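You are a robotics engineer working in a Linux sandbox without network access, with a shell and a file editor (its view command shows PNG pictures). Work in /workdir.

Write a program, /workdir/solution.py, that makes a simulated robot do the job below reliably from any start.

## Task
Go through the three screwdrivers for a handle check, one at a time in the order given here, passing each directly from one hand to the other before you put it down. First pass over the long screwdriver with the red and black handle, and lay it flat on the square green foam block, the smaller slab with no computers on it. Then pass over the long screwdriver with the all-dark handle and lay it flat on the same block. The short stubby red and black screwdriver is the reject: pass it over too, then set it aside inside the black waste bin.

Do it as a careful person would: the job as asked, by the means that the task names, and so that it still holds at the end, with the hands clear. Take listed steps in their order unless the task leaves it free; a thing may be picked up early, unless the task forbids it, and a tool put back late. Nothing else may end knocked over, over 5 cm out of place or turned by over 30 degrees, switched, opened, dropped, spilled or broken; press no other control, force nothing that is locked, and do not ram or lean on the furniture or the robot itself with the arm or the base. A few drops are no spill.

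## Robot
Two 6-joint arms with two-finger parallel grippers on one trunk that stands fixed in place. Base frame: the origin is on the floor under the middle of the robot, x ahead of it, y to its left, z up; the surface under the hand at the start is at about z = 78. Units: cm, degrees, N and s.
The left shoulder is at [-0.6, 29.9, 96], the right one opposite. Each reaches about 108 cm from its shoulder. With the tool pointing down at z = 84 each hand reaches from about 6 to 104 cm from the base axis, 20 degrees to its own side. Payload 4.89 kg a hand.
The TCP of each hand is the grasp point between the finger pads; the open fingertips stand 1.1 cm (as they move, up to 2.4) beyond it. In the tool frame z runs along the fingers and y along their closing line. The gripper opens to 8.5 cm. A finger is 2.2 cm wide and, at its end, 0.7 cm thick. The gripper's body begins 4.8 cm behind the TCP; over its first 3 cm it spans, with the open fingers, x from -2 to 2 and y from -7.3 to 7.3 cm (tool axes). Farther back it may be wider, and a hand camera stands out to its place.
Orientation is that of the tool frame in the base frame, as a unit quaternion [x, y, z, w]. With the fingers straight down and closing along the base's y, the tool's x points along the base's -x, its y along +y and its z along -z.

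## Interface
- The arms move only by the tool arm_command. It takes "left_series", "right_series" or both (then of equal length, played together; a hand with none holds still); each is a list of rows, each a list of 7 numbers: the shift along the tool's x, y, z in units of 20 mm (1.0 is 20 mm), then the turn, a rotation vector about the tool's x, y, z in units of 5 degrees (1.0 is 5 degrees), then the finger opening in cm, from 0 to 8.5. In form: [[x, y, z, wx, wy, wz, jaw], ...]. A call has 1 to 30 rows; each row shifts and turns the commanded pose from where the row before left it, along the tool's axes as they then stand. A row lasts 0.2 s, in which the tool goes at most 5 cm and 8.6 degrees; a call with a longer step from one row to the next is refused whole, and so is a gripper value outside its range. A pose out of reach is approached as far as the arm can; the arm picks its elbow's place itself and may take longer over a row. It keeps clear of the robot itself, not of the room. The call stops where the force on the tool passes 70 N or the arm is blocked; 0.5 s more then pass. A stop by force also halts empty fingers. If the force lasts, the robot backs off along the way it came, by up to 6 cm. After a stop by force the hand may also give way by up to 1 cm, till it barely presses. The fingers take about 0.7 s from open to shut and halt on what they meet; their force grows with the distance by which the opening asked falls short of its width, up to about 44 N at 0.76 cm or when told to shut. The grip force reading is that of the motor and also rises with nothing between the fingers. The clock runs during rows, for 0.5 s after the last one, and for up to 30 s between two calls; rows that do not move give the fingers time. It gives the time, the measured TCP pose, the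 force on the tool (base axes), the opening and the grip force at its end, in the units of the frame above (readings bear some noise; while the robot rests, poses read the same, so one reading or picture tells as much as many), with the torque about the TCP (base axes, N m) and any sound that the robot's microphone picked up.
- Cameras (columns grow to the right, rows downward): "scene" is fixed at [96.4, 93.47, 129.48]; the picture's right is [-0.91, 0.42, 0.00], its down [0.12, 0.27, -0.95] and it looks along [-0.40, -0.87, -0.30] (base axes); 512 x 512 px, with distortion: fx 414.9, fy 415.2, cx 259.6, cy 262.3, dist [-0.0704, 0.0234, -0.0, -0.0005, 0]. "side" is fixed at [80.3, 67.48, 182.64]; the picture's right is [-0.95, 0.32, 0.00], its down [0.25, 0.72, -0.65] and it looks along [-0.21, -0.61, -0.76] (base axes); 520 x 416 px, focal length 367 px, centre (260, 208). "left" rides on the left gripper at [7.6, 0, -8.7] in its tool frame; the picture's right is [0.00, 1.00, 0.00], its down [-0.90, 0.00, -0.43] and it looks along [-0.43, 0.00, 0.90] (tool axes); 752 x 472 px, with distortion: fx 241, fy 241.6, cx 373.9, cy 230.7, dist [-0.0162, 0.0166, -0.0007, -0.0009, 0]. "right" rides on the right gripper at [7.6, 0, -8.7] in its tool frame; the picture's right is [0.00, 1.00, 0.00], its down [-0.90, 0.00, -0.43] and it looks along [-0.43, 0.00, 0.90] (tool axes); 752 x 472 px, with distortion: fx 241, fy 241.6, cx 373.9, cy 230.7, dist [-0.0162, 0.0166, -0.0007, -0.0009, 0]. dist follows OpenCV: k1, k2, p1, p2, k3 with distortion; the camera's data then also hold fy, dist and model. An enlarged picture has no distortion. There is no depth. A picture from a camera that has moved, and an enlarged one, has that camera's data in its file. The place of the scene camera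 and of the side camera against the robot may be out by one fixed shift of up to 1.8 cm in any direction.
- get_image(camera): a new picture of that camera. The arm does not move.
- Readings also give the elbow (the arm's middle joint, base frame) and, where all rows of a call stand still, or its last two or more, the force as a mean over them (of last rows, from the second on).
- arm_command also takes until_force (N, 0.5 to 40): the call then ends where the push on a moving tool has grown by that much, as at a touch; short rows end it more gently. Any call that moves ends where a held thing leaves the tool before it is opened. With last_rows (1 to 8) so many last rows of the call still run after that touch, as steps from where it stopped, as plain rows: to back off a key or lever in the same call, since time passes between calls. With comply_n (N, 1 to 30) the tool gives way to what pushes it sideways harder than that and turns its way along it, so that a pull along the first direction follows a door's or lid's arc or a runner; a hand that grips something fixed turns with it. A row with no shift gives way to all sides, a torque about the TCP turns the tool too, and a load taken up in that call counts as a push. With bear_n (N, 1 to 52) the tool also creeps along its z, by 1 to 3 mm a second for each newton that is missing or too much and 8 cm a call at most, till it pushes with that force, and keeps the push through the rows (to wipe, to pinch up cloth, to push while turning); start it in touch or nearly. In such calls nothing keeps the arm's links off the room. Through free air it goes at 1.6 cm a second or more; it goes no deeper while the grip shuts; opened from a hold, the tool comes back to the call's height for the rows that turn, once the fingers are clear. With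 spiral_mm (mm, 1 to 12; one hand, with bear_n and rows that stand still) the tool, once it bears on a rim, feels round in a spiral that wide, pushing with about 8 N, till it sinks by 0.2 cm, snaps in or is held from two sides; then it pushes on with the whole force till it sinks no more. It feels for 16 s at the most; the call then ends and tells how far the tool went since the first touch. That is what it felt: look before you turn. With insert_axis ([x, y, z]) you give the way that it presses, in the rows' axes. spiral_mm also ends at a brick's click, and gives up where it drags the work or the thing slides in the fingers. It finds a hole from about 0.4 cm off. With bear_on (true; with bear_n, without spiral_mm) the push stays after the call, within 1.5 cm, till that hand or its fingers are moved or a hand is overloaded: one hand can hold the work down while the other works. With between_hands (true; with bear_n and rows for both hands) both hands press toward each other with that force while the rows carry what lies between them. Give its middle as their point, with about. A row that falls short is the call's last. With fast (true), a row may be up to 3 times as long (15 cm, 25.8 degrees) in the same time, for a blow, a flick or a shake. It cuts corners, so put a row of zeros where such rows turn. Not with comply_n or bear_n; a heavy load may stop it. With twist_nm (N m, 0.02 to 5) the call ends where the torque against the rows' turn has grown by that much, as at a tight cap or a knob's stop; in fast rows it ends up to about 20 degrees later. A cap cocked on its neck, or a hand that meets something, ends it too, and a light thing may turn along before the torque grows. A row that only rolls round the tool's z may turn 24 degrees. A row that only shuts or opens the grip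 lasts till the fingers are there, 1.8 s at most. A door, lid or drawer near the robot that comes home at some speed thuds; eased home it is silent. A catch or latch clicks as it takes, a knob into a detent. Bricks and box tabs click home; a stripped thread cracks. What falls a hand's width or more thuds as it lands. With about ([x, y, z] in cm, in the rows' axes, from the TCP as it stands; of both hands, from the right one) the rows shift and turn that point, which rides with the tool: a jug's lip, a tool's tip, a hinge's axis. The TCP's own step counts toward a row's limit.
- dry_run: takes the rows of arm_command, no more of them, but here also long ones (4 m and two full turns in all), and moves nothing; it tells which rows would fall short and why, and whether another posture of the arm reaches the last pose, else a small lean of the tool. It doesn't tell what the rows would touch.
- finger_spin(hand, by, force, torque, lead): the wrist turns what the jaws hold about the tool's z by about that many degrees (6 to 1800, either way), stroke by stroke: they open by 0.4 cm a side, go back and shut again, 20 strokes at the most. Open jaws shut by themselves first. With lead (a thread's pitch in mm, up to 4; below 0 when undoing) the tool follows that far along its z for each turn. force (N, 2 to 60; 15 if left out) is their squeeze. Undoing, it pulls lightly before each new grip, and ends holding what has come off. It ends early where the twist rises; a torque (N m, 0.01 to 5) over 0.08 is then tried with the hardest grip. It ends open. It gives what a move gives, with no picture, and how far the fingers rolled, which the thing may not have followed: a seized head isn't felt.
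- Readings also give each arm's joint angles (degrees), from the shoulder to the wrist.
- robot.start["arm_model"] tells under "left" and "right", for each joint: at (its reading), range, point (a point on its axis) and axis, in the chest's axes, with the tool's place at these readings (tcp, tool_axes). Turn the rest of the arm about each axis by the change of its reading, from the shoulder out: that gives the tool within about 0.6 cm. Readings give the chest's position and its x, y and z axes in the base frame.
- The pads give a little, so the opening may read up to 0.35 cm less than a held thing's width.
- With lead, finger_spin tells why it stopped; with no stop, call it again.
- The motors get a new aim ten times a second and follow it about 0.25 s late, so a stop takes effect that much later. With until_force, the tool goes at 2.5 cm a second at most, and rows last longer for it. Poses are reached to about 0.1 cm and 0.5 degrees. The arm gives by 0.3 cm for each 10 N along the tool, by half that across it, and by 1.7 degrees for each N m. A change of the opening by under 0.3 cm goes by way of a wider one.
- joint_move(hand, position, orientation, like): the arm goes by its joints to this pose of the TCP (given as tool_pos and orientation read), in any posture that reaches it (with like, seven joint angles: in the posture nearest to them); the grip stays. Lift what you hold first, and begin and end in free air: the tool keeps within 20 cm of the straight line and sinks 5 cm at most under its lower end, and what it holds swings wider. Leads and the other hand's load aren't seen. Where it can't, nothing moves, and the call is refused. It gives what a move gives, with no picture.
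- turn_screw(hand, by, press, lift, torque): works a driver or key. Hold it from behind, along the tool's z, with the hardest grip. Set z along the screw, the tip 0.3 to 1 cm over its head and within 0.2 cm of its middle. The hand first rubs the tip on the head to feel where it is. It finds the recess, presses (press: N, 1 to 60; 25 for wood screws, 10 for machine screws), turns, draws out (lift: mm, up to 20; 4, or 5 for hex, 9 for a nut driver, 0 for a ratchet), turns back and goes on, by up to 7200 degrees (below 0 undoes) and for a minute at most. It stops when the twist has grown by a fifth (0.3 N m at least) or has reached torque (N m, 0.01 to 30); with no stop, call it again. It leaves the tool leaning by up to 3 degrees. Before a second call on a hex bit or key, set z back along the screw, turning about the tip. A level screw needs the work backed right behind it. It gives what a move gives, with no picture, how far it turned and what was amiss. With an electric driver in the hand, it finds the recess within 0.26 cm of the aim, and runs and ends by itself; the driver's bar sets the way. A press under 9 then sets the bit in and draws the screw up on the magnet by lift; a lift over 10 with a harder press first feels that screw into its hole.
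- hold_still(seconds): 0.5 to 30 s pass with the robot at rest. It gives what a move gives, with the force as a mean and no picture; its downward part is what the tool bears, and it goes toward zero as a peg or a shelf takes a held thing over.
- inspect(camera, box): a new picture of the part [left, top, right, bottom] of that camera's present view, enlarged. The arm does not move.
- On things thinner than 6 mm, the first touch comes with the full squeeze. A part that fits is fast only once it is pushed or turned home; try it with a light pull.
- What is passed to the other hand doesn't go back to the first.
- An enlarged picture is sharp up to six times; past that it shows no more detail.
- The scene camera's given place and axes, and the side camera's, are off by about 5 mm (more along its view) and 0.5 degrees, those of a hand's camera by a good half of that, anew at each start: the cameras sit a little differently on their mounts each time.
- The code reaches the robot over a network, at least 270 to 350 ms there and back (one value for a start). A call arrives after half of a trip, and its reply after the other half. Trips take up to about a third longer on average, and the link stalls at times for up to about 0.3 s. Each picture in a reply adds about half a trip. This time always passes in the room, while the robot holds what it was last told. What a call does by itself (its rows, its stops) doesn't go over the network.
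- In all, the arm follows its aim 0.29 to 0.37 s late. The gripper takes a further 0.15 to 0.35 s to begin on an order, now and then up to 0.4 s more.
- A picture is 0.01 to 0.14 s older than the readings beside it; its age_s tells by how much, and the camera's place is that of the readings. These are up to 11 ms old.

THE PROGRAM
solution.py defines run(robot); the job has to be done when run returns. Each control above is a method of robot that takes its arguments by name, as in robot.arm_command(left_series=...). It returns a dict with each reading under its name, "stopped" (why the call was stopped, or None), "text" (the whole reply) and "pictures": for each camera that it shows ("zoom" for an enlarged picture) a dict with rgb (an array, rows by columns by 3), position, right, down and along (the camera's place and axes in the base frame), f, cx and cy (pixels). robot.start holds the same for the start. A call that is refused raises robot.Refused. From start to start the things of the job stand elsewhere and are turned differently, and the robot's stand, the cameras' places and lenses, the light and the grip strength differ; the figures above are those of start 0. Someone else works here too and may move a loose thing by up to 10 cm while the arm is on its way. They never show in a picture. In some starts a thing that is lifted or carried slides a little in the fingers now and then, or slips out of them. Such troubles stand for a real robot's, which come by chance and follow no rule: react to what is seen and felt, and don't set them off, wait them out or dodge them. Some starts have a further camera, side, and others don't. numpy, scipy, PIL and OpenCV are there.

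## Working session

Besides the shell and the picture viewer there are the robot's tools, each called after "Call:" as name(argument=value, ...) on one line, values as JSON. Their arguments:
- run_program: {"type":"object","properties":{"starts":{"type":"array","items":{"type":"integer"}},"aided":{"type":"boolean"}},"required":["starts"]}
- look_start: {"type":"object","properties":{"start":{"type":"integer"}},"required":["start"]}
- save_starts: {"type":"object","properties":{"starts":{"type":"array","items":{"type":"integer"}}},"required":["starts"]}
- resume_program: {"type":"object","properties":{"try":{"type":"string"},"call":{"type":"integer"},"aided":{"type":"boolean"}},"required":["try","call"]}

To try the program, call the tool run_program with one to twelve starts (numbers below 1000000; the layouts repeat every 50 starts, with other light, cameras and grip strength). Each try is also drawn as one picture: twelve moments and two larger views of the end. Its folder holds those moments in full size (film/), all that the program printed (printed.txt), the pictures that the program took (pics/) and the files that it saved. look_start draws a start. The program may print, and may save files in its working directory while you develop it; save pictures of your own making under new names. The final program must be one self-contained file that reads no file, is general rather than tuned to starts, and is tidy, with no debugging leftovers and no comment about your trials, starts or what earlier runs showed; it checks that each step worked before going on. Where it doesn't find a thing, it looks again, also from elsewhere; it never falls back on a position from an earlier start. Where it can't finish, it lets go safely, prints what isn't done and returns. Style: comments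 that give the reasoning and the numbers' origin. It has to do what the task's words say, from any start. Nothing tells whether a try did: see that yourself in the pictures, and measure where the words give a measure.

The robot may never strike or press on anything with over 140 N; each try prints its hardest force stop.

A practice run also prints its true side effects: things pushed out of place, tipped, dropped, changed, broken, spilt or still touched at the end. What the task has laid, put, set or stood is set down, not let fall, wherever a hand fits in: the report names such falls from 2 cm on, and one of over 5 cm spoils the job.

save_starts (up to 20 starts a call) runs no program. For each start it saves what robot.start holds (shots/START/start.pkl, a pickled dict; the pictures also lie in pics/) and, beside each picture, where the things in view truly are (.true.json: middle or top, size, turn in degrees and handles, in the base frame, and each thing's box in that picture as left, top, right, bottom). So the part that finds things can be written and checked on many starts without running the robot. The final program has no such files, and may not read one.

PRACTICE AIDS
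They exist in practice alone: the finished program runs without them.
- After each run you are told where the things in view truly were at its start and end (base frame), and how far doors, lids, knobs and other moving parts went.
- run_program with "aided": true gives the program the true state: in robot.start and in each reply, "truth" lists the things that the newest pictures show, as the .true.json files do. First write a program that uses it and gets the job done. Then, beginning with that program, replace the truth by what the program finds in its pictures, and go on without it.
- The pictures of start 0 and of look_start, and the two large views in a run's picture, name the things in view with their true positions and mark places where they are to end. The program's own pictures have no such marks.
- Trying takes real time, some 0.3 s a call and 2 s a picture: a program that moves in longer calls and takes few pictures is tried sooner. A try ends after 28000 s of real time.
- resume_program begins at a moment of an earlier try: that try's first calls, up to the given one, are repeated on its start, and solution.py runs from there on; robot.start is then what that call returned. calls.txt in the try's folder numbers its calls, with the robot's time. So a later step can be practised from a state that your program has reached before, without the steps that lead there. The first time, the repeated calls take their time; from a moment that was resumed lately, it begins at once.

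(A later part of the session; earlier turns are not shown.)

View /workdir/dev/m.png

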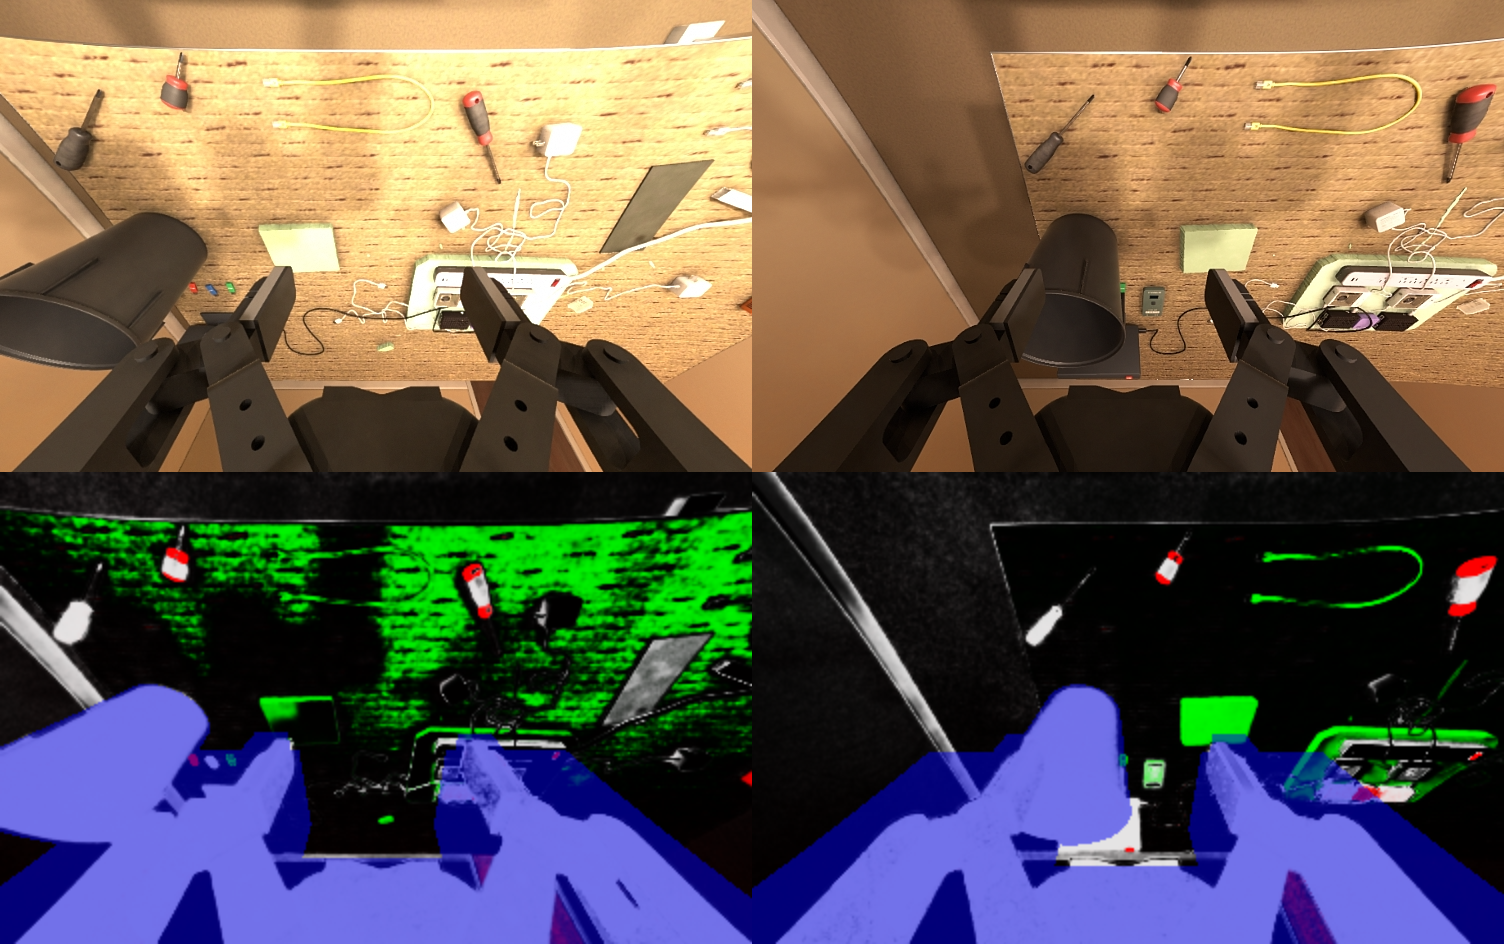

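```bash
cd /workdir && ls && wc -l src/* && cat build.sh && cat src/d_vision.py
```

```text
__pycache__
build.sh
dev
pics
runs
shots
solution.py
src
start0
   237 src/a_geometry.py
    93 src/aided_job.py
    26 src/beside.py
   378 src/c_plan.py
   145 src/d_hands.py
   404 src/d_vision.py
     7 src/doubt.py
   380 src/e_job.py
    80 src/exp1.py
    32 src/exp2.py
    19 src/inject.py
   275 src/old_c_plan.txt
     6 src/pre.py
    18 src/setdown.py
    72 src/spy.py
  2172 total
#!/bin/sh
# usage: build.sh [spy [inject]]
cd /workdir; cat src/a_geometry.py src/c_plan.py src/d_vision.py src/d_hands.py src/e_job.py ${1:+src/spy.py} ${2:+src/$2.py} > solution.py && python -m py_compile solution.py && wc -l solution.py


# ---------------------------------------------------------------------------
# Seeing. Only the hand cameras are used: they are always there, and can be
# moved until nothing is in the way. A thing is first searched for in a map of
# the desk, then its shape is fitted to the pixels.
# ---------------------------------------------------------------------------

def soft(x):
    return 0.5 + 0.5 * np.tanh(x / 2)


def log_colours(picture):
    """Brightness, red against green, green against blue. Shade changes mostly the first."""
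    r, g, b = np.log(cv2.GaussianBlur(picture["rgb"].astype(np.float32), (0, 0), 0.8) + 6).transpose(2, 0, 1)
    return np.dstack([g, r - g, g - b])


def project(picture, points):
    """Pixels of base-frame points, and whether they are in the picture."""
    x, y, z = np.moveaxis((points - picture["position"]) @ camera_axes(picture), -1, 0)
    x, y = (np.clip(v / np.maximum(z, 0.1), -2, 2) for v in (x, y))
    k1, k2, p1, p2, k3 = picture.get("dist", np.zeros(5))
    rr = x * x + y * y
    gain = 1 + rr * (k1 + rr * (k2 + rr * k3))
    u = picture["cx"] + picture["f"] * (x * gain + 2 * p1 * x * y + p2 * (rr + 2 * x * x))
    v = picture["cy"] + picture.get("fy", picture["f"]) * (y * gain + 2 * p2 * x * y + p1 * (rr + 2 * y * y))
    height, width = picture["rgb"].shape[:2]
    return np.stack([u, v], -1), (z > 0.1) & (u >= 0) & (u <= width - 1) & (v >= 0) & (v <= height - 1)


def camera_axes(picture):
    return np.c_[picture["right"], picture["down"], picture["along"]]


def wood_colour(picture):
    """The camera's rendering of the desk, most of whose middle is bare."""
    x, y = np.meshgrid(np.arange(50.0, 72.0), np.arange(-30.0, 40.0))
    pixels, seen = project(picture, np.dstack([x, y, np.full_like(x, DESK)]))
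    u, v = pixels[seen].astype(int).T
    return np.median(log_colours(picture)[v, u], axis=0)


def hand_boxes(opening):
    """Fingers, their links and the palm as boxes (low, high) in the tool frame, a little oversize."""
    half = opening / 2
    boxes = [((-2.1, -7.4, -9.0), (2.1, 7.4, -5.3))]
    for k in (-1, 1):
        boxes += [((-1.3, k * (half - 0.1), -2.6), (1.3, k * (half + 1.5), fingertip(opening) + 0.2)),
                  ((-2.1, k * (min(half, 3.0) - 0.2), -6.0), (2.1, k * min(7.4, half + 4.5), -1.2))]
    return np.array(boxes)


def past_balls(origin, rays, balls):
    """For each ray and ball: how far along the ray it comes closest, and the square of that distance."""
    to = balls[:, :3] - origin
    along = np.maximum(rays @ to.T, 0)
    return along, np.maximum(np.sum(to * to, axis=1) - along ** 2, 0)


def past_bin(origin, rays, centre):
    """By how much each ray misses the bin; below 0 where it hits."""
    fall = np.minimum(rays[:, 2], -1e-3)
    rim, foot = ((z - origin[2]) / fall for z in (DESK + BIN_HEIGHT, DESK))
    flat, to = rays[:, :2], centre - origin[:2]
    closest = np.clip(flat @ to / (np.sum(flat * flat, axis=1) + 1e-9), np.maximum(rim, 0), foot)
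    miss = []
    for t in (np.maximum(rim, 0), closest, foot):
        radius = np.interp(origin[2] + t * fall, (DESK, DESK + BIN_HEIGHT), (BIN_FOOT, BIN_RIM))
        miss.append(np.linalg.norm(flat * t[:, None] - to, axis=1) - radius)
    return np.min(miss, axis=0)


class View:
    """A picture, with how red, dark and green each pixel is, and what of the robot is in it."""

    def __init__(self, picture, wood, camera, hands):
        """hands: for each hand, its pose, its opening and its arm's balls."""
        self.picture, self.camera, self.hands = picture, camera, hands
        self.origin = np.array(picture["position"], float)
        # Against wood, (light, a, b) measure about (-0.5, 0.55, -0.2) on the red
        # plastic, (-0.7, -0.08, -0.23) on the grips and (0.25, -0.27, -0.06) on the
        # foam. Wood itself lies along a = b / 2, and gets warmer in deep shade.
        self.tones = (log_colours(picture) - wood).astype(np.float32)
        light, a, b = self.tones.transpose(2, 0, 1)
        tint = a - b / 2
        red = soft((tint - 0.25) / 0.04) * soft((light + 2.0) / 0.1)
        green = soft((-0.13 - tint) / 0.025) * soft((b + 0.2) / 0.03) * soft((0.25 - b) / 0.04) * soft((light + 1.5) / 0.1)
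        grey = soft((-0.115 - b + 0.16 * np.maximum(0, -0.6 - light)) / 0.025) * soft((-0.1 - light) / 0.06)
        dark = np.maximum(grey, soft((-1.7 - light) / 0.1)) * (1 - red) * (1 - green)
        self.colours = np.dstack([red, dark, green]).astype(np.float32)

    def blocked(self, rays, bin_xy):
        """How far each ray goes before it meets the robot or the bin; infinite if it doesn't."""
        free = np.full(len(rays), np.inf)
        if bin_xy is not None:
            free[past_bin(self.origin, rays, bin_xy) < 0.8] = np.linalg.norm(bin_xy - self.origin[:2]) + BIN_RIM
        for hand, (pose, opening, balls) in self.hands.items():
            local = rays @ pose.R + 1e-9
            for box in hand_boxes(opening):
                t = (box - (self.origin - pose.p) @ pose.R)[:, None] / local
                enter, leave = np.maximum(t.min(axis=0).max(axis=1), 0), t.max(axis=0).min(axis=1)
                free = np.minimum(free, np.where(enter < leave, enter, np.inf))
            if hand != self.camera:
                along, squared = past_balls(self.origin, rays, balls[6:])
                free = np.minimum(free, np.where(squared < (balls[6:, 3] + 0.3) ** 2, along, np.inf).min(axis=1))
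        return free

    def on_level(self, x, y, z, bin_xy):
        """The colours on a grid of points at height z, and how well each point is seen."""
        points = np.dstack([x, y, np.full_like(x, z)])
        pixels, seen = project(self.picture, points)
        rays = (points - self.origin)[seen]
        distance = np.linalg.norm(rays, axis=1)
        weight = np.zeros(x.shape)
        weight[seen] = np.isinf(self.blocked(rays / distance[:, None], bin_xy)) * (rays[:, 2] / distance) ** 4
        return cv2.remap(self.colours, pixels.astype(np.float32), None, cv2.INTER_LINEAR), weight

    def around(self, balls, bin_xy, count=3000):
        """About count pixels on some balls, or None if they are out of view."""
        corners = balls[:, None, :3] + balls[:, None, 3:] * np.vstack([np.eye(3), -np.eye(3)])
        height, width = self.colours.shape[:2]
        pixels = project(self.picture, corners.reshape(-1, 3))[0]
        low, high = np.maximum(pixels.min(axis=0), 0), np.minimum(pixels.max(axis=0), (width - 1, height - 1))
        if np.any(high - low < 2):
            return None
        stride = max(0.5, np.sqrt(np.prod(high - low) / count))
        grid = np.dstack(np.meshgrid(*(np.arange(a, b, stride) for a, b in zip(low, high)))).astype(np.float32)
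        colours = cv2.remap(cv2.GaussianBlur(self.colours, (0, 0), stride / 2), grid, None, cv2.INTER_LINEAR)
        p = self.picture
        lens = np.array([[p["f"], 0, p["cx"]], [0, p.get("fy", p["f"]), p["cy"]], [0, 0, 1]], float)
        flat = cv2.undistortPoints(grid.reshape(-1, 1, 2), lens, np.array(p.get("dist", np.zeros(5)), float))[:, 0]
        rays = np.c_[flat, np.ones(len(flat))] @ camera_axes(p).T
        rays /= np.linalg.norm(rays, axis=1)[:, None]
        along, squared = past_balls(self.origin, rays, balls)
        depth = along[np.arange(len(rays)), np.argmin(squared, axis=1)]
        # The robot and the bin are as dark as a grip, so dark tells nothing even in front of them.
        free = self.blocked(rays, bin_xy)
        trust = np.c_[free > depth - 0.5, np.isinf(free), np.isinf(free)]
        keep = np.any(squared < balls[:, 3] ** 2, axis=1) & trust[:, 0]
        if keep.sum() < 30:
            return None
        pitch = np.median(depth[keep]) / p["f"]
        return Patch(self.origin, rays[keep], colours.reshape(-1, 3)[keep], trust[keep],
                     0.6 * max(stride, 1.0) * pitch, (stride * pitch) ** 2)


# blur: how soft an edge looks (cm); area: what one ray stands for (cm^2)
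Patch = namedtuple("Patch", "origin rays colours trust blur area")
Fit = namedtuple("Fit", "found match cover")


def fit_shape(views, shape, guess, spread, bin_xy, reach):
    """Least-squares fit of a shape's parameters to the pixels, from a guess that is good to about spread.

    shape.balls bounds the shape, shape.observed picks the colours that count and
    shape.paint gives those that it would show. The first round looks reach cm
    beyond the guess with soft edges, the second close round the result with
    sharp ones. match is the overlap of painted and seen colour over their
    union; cover is the overlap over the painted alone, so shadows don't lower it.
    """
    guess, spread = np.array(guess, float), np.array(spread, float)
    steps = np.zeros(len(guess))
    for margin, least_blur in ((reach + 0.8, reach / 6), (0.8, 0.0)):
        balls = shape.balls(guess + spread * steps) + [0, 0, 0, margin]
        patches = [patch for patch in (view.around(balls, bin_xy) for view in views) if patch]
        if not patches:
            return Fit(guess, 0.0, 0.0)
        observed = [shape.observed(patch) for patch in patches]

        def painted(steps):
            for patch, (colours, trust) in zip(patches, observed):
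                paint = shape.paint(guess + spread * steps, patch.origin, patch.rays, max(least_blur, patch.blur))
                yield paint * trust, colours * trust, patch.area

        def misfit(steps):
            # A step of one spread costs as much as a wrong square of 4 mm.
            return np.concatenate([0.4 * steps] + [(a - b).ravel() * np.sqrt(area) for a, b, area in painted(steps)])

        steps = least_squares(misfit, steps, ftol=1e-3, max_nfev=25).x
    both, either, shown = sum(area * np.array([np.minimum(a, b).sum(), np.maximum(a, b).sum(), a.sum()])
                              for a, b, area in painted(steps)) + 1e-9
    return Fit(guess + spread * steps, both / (either + 1e-3), both / (shown + 1e-3))


class HandleShape:
    """A screwdriver's handle, moved from a given line: along it, aside, up, in yaw and in rise, about the point s.

    It is painted as a row of balls in a space stretched along its axis, which
    keeps its blunt ends blunt.
    """
    STRETCH = 2.6

    def __init__(self, driver, line, s, aside):
        self.driver, self.line, self.s, self.aside = driver, line, s, aside
        end = driver.profile[-1][0]
        self.along = np.linspace(0.45, end - 0.45, int(end / 0.36))
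        outline = np.linspace(0, end, 100)
        apart = self.STRETCH * (self.along[:, None] - outline)
        self.radius = np.minimum(np.hypot(apart, radius_at(driver, outline)).min(axis=1),
                                 self.STRETCH * np.minimum(self.along, end - self.along))

    def moved(self, p):
        up = np.cross(self.line.axis, self.aside)
        axis = np.c_[self.line.axis, self.aside, up] @ heading(p[3], p[4])
        return Line(point_on(self.line, self.s + p[0]) + p[1] * self.aside + p[2] * up - self.s * axis, axis)

    def balls(self, p):
        return np.c_[point_on(self.moved(p), self.along), self.radius][::2]

    def observed(self, patch):
        return patch.colours[:, :2], patch.trust[:, :2]

    def paint(self, p, origin, rays, blur):
        line = self.moved(p)
        stretch = np.eye(3) + (self.STRETCH - 1) * np.outer(line.axis, line.axis)
        origin, rays = (origin - line.butt) @ stretch, rays @ stretch
        rays = rays / np.linalg.norm(rays, axis=1)[:, None]
        along, squared = past_balls(origin, rays, np.outer(self.STRETCH * self.along, line.axis))
        miss = np.sqrt(squared) - self.radius
        depth = along - np.sqrt(np.maximum(self.radius ** 2 - squared, 0))
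        first = depth[np.arange(len(rays)), np.argmin(depth + 50 * np.maximum(miss, 0), axis=1)]
        red = redness(self.driver, (origin @ line.axis + first * (rays @ line.axis)) / self.STRETCH, blur)
        return soft(-miss.min(axis=1) / blur)[:, None] * np.c_[red, 1 - red]


def redness(driver, s, blur):
    """1 where the handle is red: at both ends, if at all."""
    if driver.grip is None:
        return np.zeros_like(s)
    return soft((driver.grip[0] - s) / blur) + soft((s - driver.grip[1]) / blur)


class FoamShape:
    """The block at (x, y, yaw). What lies on it hides it, so red and dark pixels don't count."""

    def balls(self, p):
        corners = itertools.product((-5.5, 0, 5.5), (-4.1, 0, 4.1))
        return np.array([[*(p[:2] + a * heading(p[2])[:2] + b * heading(p[2] + 90)[:2]), DESK + 1.2, 4.9]
                         for a, b in corners])

    def observed(self, patch):
        red, dark, green = patch.colours.T
        return green, patch.trust[:, 2] * np.clip(1 - red - dark, 0, 1)

    def paint(self, p, origin, rays, blur):
        axes, miss = np.c_[heading(p[2]), heading(p[2] + 90)][:2], []
        for z in DESK + FOAM_SIZE[2] * np.array([0, 0.5, 1]):
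            hit = origin[:2] + rays[:, :2] * ((z - origin[2]) / np.minimum(rays[:, 2:], -1e-3))
            miss.append(np.max(np.abs((hit - p[:2]) @ axes) - np.array(FOAM_SIZE[:2]) / 2, axis=1))
        return soft(-np.min(miss, axis=0) / blur)


class BinShape:
    """The bin at (x, y): dark inside and out."""

    def balls(self, p):
        return np.array([[*p, DESK + z, BIN_RIM + 2.5] for z in (5, 10, 15, 20, 24)])

    def observed(self, patch):
        return patch.colours[:, 1], patch.trust[:, 1]

    def paint(self, p, origin, rays, blur):
        return soft(-past_bin(origin, rays, p) / blur)


CELL = 0.4
MAP_X, MAP_Y = np.meshgrid(np.arange(28.0, 104.0, CELL), np.arange(-66.0, 64.0, CELL))   # all that a hand can reach


def desk_map(views, z, bin_xy):
    """Red, dark and green on the level z, mostly from the view that looks down on each place most steeply."""
    levels = [view.on_level(MAP_X, MAP_Y, z, bin_xy) for view in views]
    total = sum(weight for _, weight in levels) + 1e-6
    return (sum(colours * weight[..., None] for colours, weight in levels) / total[..., None]).astype(np.float32)


def best_places(maps, stencil, size, yaws, count):
    """Where a stencil fits the maps best, as (score, xy, yaw); stencil(along, across) gives one weight per map."""
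    x, y = np.meshgrid(*[np.arange(-int(size / CELL), int(size / CELL) + 1) * CELL] * 2)
    scores = []
    for yaw in yaws:
        c, s, _ = heading(yaw)
        scores.append(sum(cv2.filter2D(layer, -1, weights.astype(np.float32), borderType=cv2.BORDER_CONSTANT)
                          for layer, weights in zip(maps, stencil(c * x + s * y, c * y - s * x))))
    best, turn = np.max(scores, axis=0), np.argmax(scores, axis=0)
    places = []
    for _ in range(count):
        at = np.unravel_index(np.argmax(best), best.shape)
        places.append((best[at], np.array([MAP_X[at], MAP_Y[at]]), yaws[turn[at]]))
        best[np.hypot(MAP_X - MAP_X[at], MAP_Y - MAP_Y[at]) < 5] = -1
    return places


def handle_places(colours, driver, foam):
    """Likely places of a handle's middle: its own colours within its outline, and neither round it.

    Nor may there be green round it, except the block's: the larger slab has dark and red things on it.
    """
    end = driver.profile[-1][0]

    def stencil(along, across):
        s = along + end / 2
        outside = np.maximum(np.abs(across) - radius_at(driver, np.clip(s, 1.0, end - 0.5)), np.abs(along) - end / 2)
        inside, ring = outside < 0, (outside > 0.8) & (outside < 2.0)
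        ring = ring / ring.sum()
        if driver.grip is None:
            return -1.0 * inside / inside.sum() - ring, inside / inside.sum() - 1.5 * ring, -ring
        red, dark = inside * redness(driver, s, 0.2), inside * (1 - redness(driver, s, 0.2))
        red, dark = red / red.sum(), dark / dark.sum()
        return red / 2 - dark / 4 - ring, dark / 2 - red / 4 - ring, -ring

    slab = colours[..., 2] * (over_block(foam, np.dstack([MAP_X, MAP_Y])) < -4)
    return best_places([colours[..., 0], colours[..., 1], slab], stencil, end / 2 + 3, range(0, 360, 12), 4)


def foam_places(colours):
    """Likely places of the block: green within its outline and not round it, which rules out the larger slab."""
    def stencil(along, across):
        outside = np.maximum(np.abs(along) - FOAM_SIZE[0] / 2, np.abs(across) - FOAM_SIZE[1] / 2)
        inside, ring = outside < 0, (outside > 1.5) & (outside < 4.0)
        return [inside / inside.sum() - 2.0 * ring / ring.sum()]

    return best_places([colours[..., 2]], stencil, 16, range(0, 180, 10), 2)


def bin_place(views):
    """The rough place of the bin: where its outline would be dark within and not round about."""
    patches = [view.around(np.array([[66.0, 0.0, DESK, 80.0]]), None) for view in views]

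    def score(xy):
        miss = np.concatenate([past_bin(patch.origin, patch.rays, xy) for patch in patches])
        inside, ring = trust & (miss < 0), trust & (miss > 1.5) & (miss < 5)
        return dark[inside].sum() / (inside.sum() + 20) - dark[ring].sum() / (ring.sum() + 20)

    dark = np.concatenate([patch.colours[:, 1] for patch in patches])
    trust = np.concatenate([patch.trust[:, 1] & (patch.rays[:, 2] < -0.1) for patch in patches])
    return max(np.c_[MAP_X[::8, ::8].ravel(), MAP_Y[::8, ::8].ravel()], key=score)


def fit_lying(views, driver, line, bin_xy, reach, level=True):
    """A lying screwdriver's line, refined; unless level, its height and slope are in doubt too."""
    shape = HandleShape(driver, line, driver.profile[-1][0] / 2, unit(np.cross(UP, line.axis)))
    fit = fit_shape(views, shape, np.zeros(5), (3, 3, 0.01, 30, 0.1) if level else (3, 3, 1.5, 30, 12), bin_xy, reach)
    return fit._replace(found=shape.moved(fit.found))


def fit_block(views, xy, yaw, bin_xy):
    fit = fit_shape(views, FoamShape(), (*xy, yaw), (5, 5, 30), bin_xy, 2.5)
    return fit._replace(found=Foam(fit.found[:2], fit.found[2]))


def still_there(view, driver, line, bin_xy):
    """Whether a handle shows where it is expected.

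    From close by the view is flat and the hand's shadow deep, so the outline is held to its place.
    """
    shape = HandleShape(driver, line, driver.profile[-1][0] / 2, unit(np.cross(UP, line.axis)))
    fit = fit_shape([view], shape, np.zeros(5), (0.05, 0.05, 0.05, 0.5, 0.1), bin_xy, 0.5)
    return fit.cover > 0.7 and fit.match > 0.55      # 1.2 cm to one side, they fall to about 0.6 and 0.45


def fit_held(views, driver, pose, hold):
    """The hold as it is seen. Between flat pads a thing can only slide and pitch in their plane."""
    shape = HandleShape(driver, in_base(pose, hold), held_at(hold), pose.R[:, 1])
    fit = fit_shape(views, shape, np.zeros(5), (1.5, 0.3, 0.8, 2, 10), None, 1.2)
    return fit._replace(found=between_pads(in_tool(pose, shape.moved(fit.found))))


def shaft_shows(view, driver, line):
    """How clearly a thin line runs where the shaft would: steel mirrors the wood, but has a glint and dark edges."""
    s = np.linspace(driver.profile[-1][0] + 0.6, driver.length - 0.6, 24)
    across = unit(np.cross(line.axis, point_on(line, s[12]) - view.origin))
    points = point_on(line, s)[:, None] + np.multiply.outer(np.arange(-1.4, 1.45, 0.1), across)
    pixels, seen = project(view.picture, points)
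    tones = cv2.remap(view.tones, pixels.astype(np.float32), None, cv2.INTER_LINEAR) * [1, 3, 3]
    # Each point against the nearer in colour of those 5 mm to either side, so that a plain edge doesn't count.
    odd = np.minimum(*(np.linalg.norm(tones[:, 5:-5] - side, axis=2) for side in (tones[:, :-10], tones[:, 10:])))
    odd = cv2.dilate(odd * seen[:, 5:-5], np.ones((1, 5)))
    return np.max(np.mean(np.minimum(odd, 0.6), axis=0))


def hole_angle(view, driver, line):
    """How far round from the top the hang hole in a long handle lies; None if it is at the side, out of sight."""
    s, angles = np.arange(0.4, 2.4, 0.05), np.arange(-84, 85, 2.0)
    top = unit(np.cross(np.cross(line.axis, UP), line.axis))
    outwards = np.array([turned(top, line.axis, angle) for angle in angles])
    skin = point_on(line, s)[:, None] + np.multiply.outer(radius_at(driver, s), outwards)
    light = cv2.remap(view.tones, project(view.picture, skin)[0].astype(np.float32), None, cv2.INTER_LINEAR)[..., 0]
    light = cv2.GaussianBlur(light, (0, 0), 2)
    # The hole is 7 mm wide, and darker than the skin 5 mm to either side and towards the butt.
    darker = np.min([light[10:, :-18], light[10:, 18:], light[:-10, 9:-9]], axis=0) - light[10:, 9:-9]
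    if np.max(darker) < 0.35:            # plain skin gives up to 0.3
        return None
    return angles[9 + np.argmax(np.max(darker, axis=0))]


def red_in_bin(view, bin_xy):
    """The area (cm^2) of the bin's floor that is redder than the rest; it is too dark there for the usual colours."""
    x, y = np.meshgrid(*[np.arange(-BIN_FOOT, BIN_FOOT, 0.2)] * 2)
    pixels, seen = project(view.picture, np.dstack([x + bin_xy[0], y + bin_xy[1], np.full_like(x, BIN_FLOOR + 1.7)]))
    warmth = cv2.remap(view.tones, pixels.astype(np.float32), None, cv2.INTER_LINEAR)[..., 1]
    warmth = warmth[seen & (np.hypot(x, y) < BIN_FOOT - 0.5)]
    return np.sum(warmth > np.median(warmth) + 0.3) * 0.2 ** 2
```

```bash
cd /workdir && cat src/e_job.py
```

```text
class Eyes:
    """Takes the hand cameras' pictures."""

    def __init__(self, robot, hands):
        self.robot, self.hands = robot, hands
        self.wood = {}

    def view(self, camera, picture):
        if camera not in self.wood:      # the first picture overlooks the desk, and the exposure is fixed
            self.wood[camera] = wood_colour(picture)
        hands = {hand: (self.hands.pose(hand), self.hands.width(hand), self.hands.arm(hand)) for hand in OTHER}
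        return View(picture, self.wood[camera], camera, hands)

    def look(self, *cameras):
        return [self.view(camera, self.robot.get_image(camera=camera)["pictures"][camera]) for camera in cameras]

    def enlarge(self, view, point, half):
        """An enlarged picture of what lies within half cm of a point; the hand must not have moved since view."""
        pixel = project(view.picture, point)[0]
        half = half * view.picture["f"] / ((point - view.origin) @ view.picture["along"])
        last = np.array(view.colours.shape[1::-1]) - 1
        box = [int(v) for corner in (pixel - half, pixel + half) for v in np.clip(corner, 0, last)]
        return self.view(view.camera, self.robot.inspect(camera=view.camera, box=box)["pictures"]["zoom"])


# ---------------------------------------------------------------------------
# The job
# ---------------------------------------------------------------------------

ATTEMPTS = 12         # for each screwdriver
LEAST_MATCH = 0.55    # a shape fitted to the right thing overlaps it by 0.65 to 0.9


def turn_between(foam, other):
    return (other.yaw - foam.yaw + 90) % 180 - 90


def has_moved(foam, other):
    """Two looks at a block that stays differ by up to 1.5 cm and 4 degrees."""
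    return np.linalg.norm(other.xy - foam.xy) > 2.0 or abs(turn_between(foam, other)) > 8


class Job:
    def __init__(self, robot):
        self.hands = Hands(robot)
        self.eyes = Eyes(robot, self.hands)
        self.bin = self.foam = None
        self.lines = {}                  # where each screwdriver was last seen lying
        self.passed, self.laid = set(), set()
        self.second = self.twists = None     # how the taking hand is to grip
        self.crowded = []                # points at which a grasp has failed
        self.mishaps = (Trouble, robot.Refused)

    def see_to(self, driver):
        """Do whatever is still to be done for one screwdriver. True once it is seen in its place."""
        setbacks = 0                     # since it was picked up
        for _ in range(ATTEMPTS):
            try:
                self.hands.withdraw()
                if self.hands.holder() is None:
                    if driver is STUBBY and driver in self.passed and self.shows_in_bin():
                        return True
                    self.find(driver)
                    if driver in self.laid and lies_on(self.foam, driver, self.lines[driver]):
                        return True
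                    self.laid.discard(driver)
                    self.pick(driver)
                    setbacks = 0
                elif setbacks < 3:       # try again, with the empty hand coming from elsewhere
                    self.hands.park(OTHER[self.hands.holder()], OUTLOOKS[setbacks - 1], self.bin)
                else:                    # it won't work with this hold, so begin again with a fresh one
                    self.set_down()
                    continue
                if driver not in self.passed:
                    self.pass_over(driver)
                if driver is STUBBY:
                    self.put_in_bin()
                else:
                    self.lay(driver)
            except self.mishaps as trouble:
                print("%s: %s" % (driver.name, trouble))
                setbacks += 1
        return False

    # -- Looking ------------------------------------------------------------

    def locate_bin(self, views):
        fit = fit_shape(views, BinShape(), bin_place(views), (10, 10), None, 5.0)
        if fit.match < 0.75:             # a true fit gives 0.87 or more
            raise Trouble("the bin isn't to be seen")
        self.bin = fit.found

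    def locate_block(self, views):
        _, xy, yaw = foam_places(desk_map(views, DESK + FOAM_SIZE[2], self.bin))[0]
        fit = max((fit_block(views, xy, yaw + turn, self.bin) for turn in (0, 90)), key=lambda fit: fit.match)
        if fit.match < 0.7:              # a true fit gives 0.8 or more
            raise Trouble("the foam block isn't to be seen")
        before, self.foam = self.foam, fit.found
        if before is not None and has_moved(before, self.foam):      # what lies on it has gone along
            turn = turn_between(before, self.foam)
            for driver in self.laid.intersection(self.lines):
                butt, axis = self.lines[driver]
                butt = np.append(self.foam.xy, 0) + turned(butt - np.append(before.xy, 0), UP, turn)
                self.lines[driver] = Line(butt, turned(axis, UP, turn))

    def survey(self, outlook):
        """Look over the desk with both hands, and note where the bin and the block are."""
        for hand in OTHER:
            self.hands.park(hand, outlook, self.bin)
        views = self.eyes.look(*OTHER)
        self.locate_bin(views)
        self.locate_block(views)
        return views

    def examine(self, views, driver, xy, yaw):
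        """Enlarge a likely place and fit the screwdriver there, either way round. Gives the evidence and the line."""
        end, surface = driver.profile[-1][0], surface_at(self.foam, xy)
        lines = [resting(driver, end / 2, xy, yaw + turn, surface) for turn in (0, 180)]
        x, y, z = point_on(lines[0], np.linspace(-1, end + 1, 12)).T[:, None]
        view, weight = max(((view, view.on_level(x, y, z, self.bin)[1]) for view in views),
                           key=lambda seen: (np.mean(seen[1] > 0), np.mean(seen[1])))
        if not np.any(weight):
            return 0.0, None
        view = self.eyes.enlarge(view, point_on(lines[0], end / 2), 17.0)
        results = []
        for line in lines:
            fit = fit_lying([view], driver, line, self.bin, 1.5)
            if may_lean(self.foam, driver, fit.found):
                fit = fit_lying([view, *views], driver, fit.found, self.bin, 1.5, level=False)
            shaft = min(shaft_shows(view, driver, fit.found), 0.45)
            results.append((fit.match * np.mean(weight > 0) + shaft / 2, fit.found))
        return max(results, key=lambda result: result[0])

    def find(self, driver):
        """Search the desk for a screwdriver, from other outlooks too if need be.

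        The right one gives an evidence of about 1.05, and anything else less than 0.8.
        """
        most = 0.8
        self.lines.pop(driver, None)
        for outlook in OUTLOOKS:
            try:
                views = self.survey(outlook)
            except Trouble as trouble:
                print("%s; looking from elsewhere" % trouble)
                continue
            colours = desk_map(views, surface_at(self.foam, np.dstack([MAP_X, MAP_Y])) + 1.6, self.bin)
            others = self.neighbours(driver)
            for _, xy, yaw in handle_places(colours, driver, self.foam):
                if others is not None and np.min(np.linalg.norm(others[:, :2] - xy, axis=1) - others[:, 3]) < 0.5:
                    continue
                evidence, line = self.examine(views, driver, xy, yaw)
                if evidence > most:
                    most, self.lines[driver] = evidence, line
                if most > 0.92:
                    return
        if driver not in self.lines:
            raise Trouble("it isn't to be seen")

    def seen_again(self, hand, driver, within):
        """The lying screwdriver as a hand sees it from above, provided that it is within so many cm of where it was."""
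        line = self.lines[driver]
        fit = fit_lying(self.eyes.look(hand), driver, line, self.bin, 1.5, not may_lean(self.foam, driver, line))
        s = np.array([0.2, 0.7]) * driver.profile[-1][0]
        if fit.match < LEAST_MATCH or np.max(np.linalg.norm(point_on(fit.found, s) - point_on(line, s), axis=1)) > within:
            raise Trouble("it isn't where it was seen")
        return fit.found

    def check_hold(self, hand, s):
        """Look at a held screwdriver with both cameras, and correct the hold if its point s is clearly off."""
        driver, hold = self.hands.load[hand]
        fit = fit_held(self.eyes.look(*OTHER), driver, self.hands.pose(hand), hold)
        points = np.array([held_at(hold), s])
        off = np.linalg.norm(point_on(fit.found, points) - point_on(hold, points), axis=1)
        if fit.match > LEAST_MATCH and np.max(off) > 0.9:
            self.hands.load[hand] = (driver, fit.found)
        return self.hands.load[hand][1]

    def shows_in_bin(self):
        hand = OTHER[STUBBY.giver]
        self.hands.travel(hand, self.way_into_bin(placing_hold(STUBBY, BY_THE_SHAFT))[0], self.bin)
        return red_in_bin(*self.eyes.look(hand), self.bin) > 2.0      # its two red bands cover 7 to 12 cm^2

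    # -- Doing --------------------------------------------------------------

    def neighbours(self, driver):
        """The other screwdrivers on the block as balls, or None."""
        balls = [driver_balls(other, self.lines[other]) for other in self.laid - {driver} if other in self.lines]
        return np.vstack(balls) if balls else None

    def plan_placing(self, driver, hold):
        """Cost and plan of the last step, for the hand that the screwdriver is passed to."""
        hand = OTHER[driver.giver]
        if driver is STUBBY:
            return plan_binning(hand, driver, hold, self.bin)
        return plan_laying(hand, driver, hold, self.foam, self.bin, self.neighbours(driver))

    def go_over(self, hand, driver):
        """Choose a grasp with which the rest can be done, and bring the hand over it, just wide enough open."""
        line = self.lines[driver]
        picking = functools.lru_cache(None)(
            lambda grip: plan_pick(hand, driver, line, grip, self.foam, self.bin, self.neighbours(driver)))
        placing = functools.lru_cache(None)(lambda grip: self.plan_placing(driver, placing_hold(driver, grip))[0])

        def work_out(first, second):
            cost, grasp = picking(first)
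            return (cost + placing(second) if grasp else np.inf), (grasp, second)

        def failures(grip):
            return sum(np.linalg.norm(point_on(line, grip.s) - point) < 2.0 for point in self.crowded)

        grasp, self.second = cheapest([(cost + 30 * failures(first), functools.partial(work_out, first, second))
                                       for cost, first, second in grip_choices(driver, driver in self.passed)
                                       ])[1] or (None, None)
        if grasp is None:
            raise Trouble("the %s hand can't get at it" % hand)
        self.hands.set_jaw(hand, wide_for(driver, held_at(grasp.hold)))
        self.hands.travel(hand, hovering(grasp.pose), self.bin)
        return grasp

    def choose_twists(self, hand, driver):
        """(cost, twist) for the pass, from a look at how the screwdriver lies.

        A long one is laid the same way up as it lay. But if it has fallen or been
        rolled, it may be upside down, and its hang hole, which goes right through,
        doesn't tell. Taken over across the hole, it is laid on its side either way.
        """
        if driver is STUBBY:
            return [(0, TWIST), (0, -TWIST)]
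        hole = hole_angle(*self.eyes.look(hand), driver, self.lines[driver])
        if hole is None or (abs(hole) < 25 and driver not in self.hands.dropped):
            return [(0, 0)]
        return [(abs(twist) / 30, twist) for twist in (hole - 90, hole + 90) if abs(twist) < 125] + [(40, 0)]

    def pick(self, driver):
        """Pick it up; once it has been passed, only with the hand that it was passed to."""
        hands, hand = self.hands, OTHER[driver.giver] if driver in self.passed else driver.giver
        hands.park(OTHER[hand], ASIDE, self.bin)
        self.go_over(hand, driver)
        self.lines[driver] = self.seen_again(hand, driver, 3.0)
        grasp = self.go_over(hand, driver)
        self.twists = self.choose_twists(hand, driver)
        # It may be moved at any time, so look again before the fingers go round it; if in doubt, from above.
        hands.straight(hand, backed(grasp.pose, CLEAR))
        if not still_there(*self.eyes.look(hand), driver, self.lines[driver], self.bin):
            hands.straight(hand, hovering(grasp.pose))
            self.seen_again(hand, driver, 1.0)
            hands.straight(hand, backed(grasp.pose, CLEAR))
        try:
            hands.grasp(hand, driver, grasp, 8)
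        except Trouble:
            self.crowded.append(point_on(self.lines[driver], held_at(grasp.hold)))
            raise
        # The bin widens upwards, so lift along its wall.
        up = UP + (BIN_RIM - BIN_FOOT) / BIN_HEIGHT * heading(yaw_of(grasp.pose.p[:2] - self.bin))
        hands.straight(hand, Pose(grasp.pose.p + (TALLEST + 3.0) * up, grasp.pose.R))

    def pass_over(self, driver):
        hands, giver, taker = self.hands, driver.giver, OTHER[driver.giver]
        first = hands.load[giver][1]
        second = placing_hold(driver, self.second)
        poses = plan_pass(giver, driver, first, second, self.twists, self.lines[driver], self.foam, self.bin)
        if poses is None:
            raise Trouble("there is no room to pass it")
        hands.travel(giver, poses.giver, self.bin)
        hands.travel(taker, backed(poses.taker, STAND_OFF), self.bin)
        goal, s = poses.taker, held_at(second)
        seen = self.check_hold(giver, s)
        if seen is not first:            # it has slid: follow it, but keep the hands as far apart as planned
            if driver is not STUBBY:
                s = max(1.3, s + held_at(seen) - held_at(first))
            line = in_base(poses.giver, seen)
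            goal = Pose(goal.p + point_on(line, s) - point_on(in_base(goal, second), held_at(second)), goal.R)
            second = between_pads(in_tool(goal, line))
        hands.set_jaw(taker, max(3.0, wide_for(driver, s)))
        try:
            hands.straight(taker, backed(goal, CLEAR))
            hands.grasp(taker, driver, Grasp(goal, second), 6)
        except Trouble:
            hands.straight(taker, backed(goal, STAND_OFF))
            raise
        self.passed.add(driver)
        try:
            hands.let_go(giver, wide_for(driver, held_at(seen)) + 0.6)
        finally:
            hands.straight(giver, backed(poses.giver, STAND_OFF))
        hands.set_jaw(giver, OPEN)
        self.check_hold(taker, 0.0)
        hands.park(giver, OUTLOOKS[0], self.bin)

    def lay(self, driver):
        hands, hand = self.hands, OTHER[driver.giver]
        start, hold, foam = hands.pose(hand), hands.load[hand][1], self.foam
        pose = self.plan_placing(driver, hold)[1]
        if pose is None:
            raise Trouble("no place on the block is within reach")
        hands.travel(hand, raised(pose, OVER_FOAM), self.bin)
        # The arm hides much of the block now; if in doubt, draw it back, still low, and look from above.
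        fit = fit_block(self.eyes.look(*OTHER), *foam, self.bin)
        if fit.match < 0.7 or has_moved(foam, fit.found):
            hands.travel(hand, start, self.bin)
            hands.park(OTHER[hand], OUTLOOKS[0], self.bin)
            self.locate_block(self.eyes.look(OTHER[hand]))
            if has_moved(foam, self.foam):
                raise Trouble("the block has been moved")
            hands.travel(hand, raised(pose, OVER_FOAM), self.bin)
        # Should it have pitched in the fingers, the first, firmer push levels it on the foam.
        hands.straight(hand, raised(pose, 1.2), 0.5, until_force=10)
        if not hands.straight(hand, raised(pose, -1.5), 0.15, until_force=5):
            hands.straight(hand, raised(pose, OVER_FOAM))
            raise Trouble("the block wasn't felt under it")
        hands.let_go(hand, wide_for(driver, held_at(hold)) - 0.4)
        self.laid.add(driver)

    def way_into_bin(self, hold):
        poses = self.plan_placing(STUBBY, hold)[1]
        if poses is None:
            raise Trouble("the bin is out of reach")
        return poses

    def put_in_bin(self):
        hands, hand = self.hands, OTHER[STUBBY.giver]
        hold = hands.load[hand][1]
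        for _ in range(3):               # straight from above, the bin's place is seen best
            hands.travel(hand, self.way_into_bin(hold)[0], self.bin)
            before = self.bin
            self.locate_bin(self.eyes.look(hand))
            if np.linalg.norm(self.bin - before) < 2.0:
                break
        poses = self.way_into_bin(hold)
        hands.travel(hand, poses[0], self.bin)
        try:
            if hands.follow(hand, poses[:-1], 0.5, until_force=8):
                raise Trouble("the hand met the bin")
            hands.straight(hand, poses[-1], 0.2, until_force=4)
            hands.let_go(hand, max(3.0, wide_for(STUBBY, held_at(hold))))
        finally:
            now = hands.pose(hand)
            hands.follow(hand, [now] + [pose for pose in poses[::-1] if pose.p[2] > now.p[2]], 1.5)
        hands.set_jaw(hand, OPEN)

    def set_down(self):
        """Lower what is held onto the desk, and let go."""
        hands, hand = self.hands, self.hands.holder()
        driver, hold = hands.load[hand]
        pose = plan_setting_down(hand, hands.pose(hand), driver, hold, self.lines[driver], self.foam, self.bin)
        try:
            hands.park(OTHER[hand], ASIDE, self.bin)
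            if pose is not None:
                hands.travel(hand, raised(pose, TALLEST + 2.0), self.bin)
        finally:
            if hands.load[hand] is not None:
                now = hands.pose(hand)
                hands.straight(hand, raised(now, DESK - now.p[2]), 0.4, until_force=5)
                hands.let_go(hand, wide_for(driver, held_at(hold)))

    def finish(self):
        """Leave nothing in the hands, and the hands clear of everything."""
        steps = [self.set_down] if self.hands.holder() is not None else []
        steps += [self.hands.withdraw] + [functools.partial(self.hands.park, hand, OUTLOOKS[0], self.bin) for hand in OTHER]
        for step in steps:
            try:
                step()
            except self.mishaps as trouble:
                print(trouble)


def run(robot):
    job = Job(robot)
    # The order is part of the job, so it ends at the first screwdriver that can't be seen to.
    undone = list(itertools.dropwhile(job.see_to, (RED, DARK, STUBBY)))
    if not undone:                       # the long ones once more, in case they were disturbed meanwhile
        undone = list(itertools.dropwhile(job.see_to, (RED, DARK)))[:1]
    job.finish()
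    if undone:
        print("Not done: " + ", ".join(driver.name for driver in undone) + ".")
    else:
        print("All three were passed over; the long ones lie on the block, the stubby is in the bin.")
```

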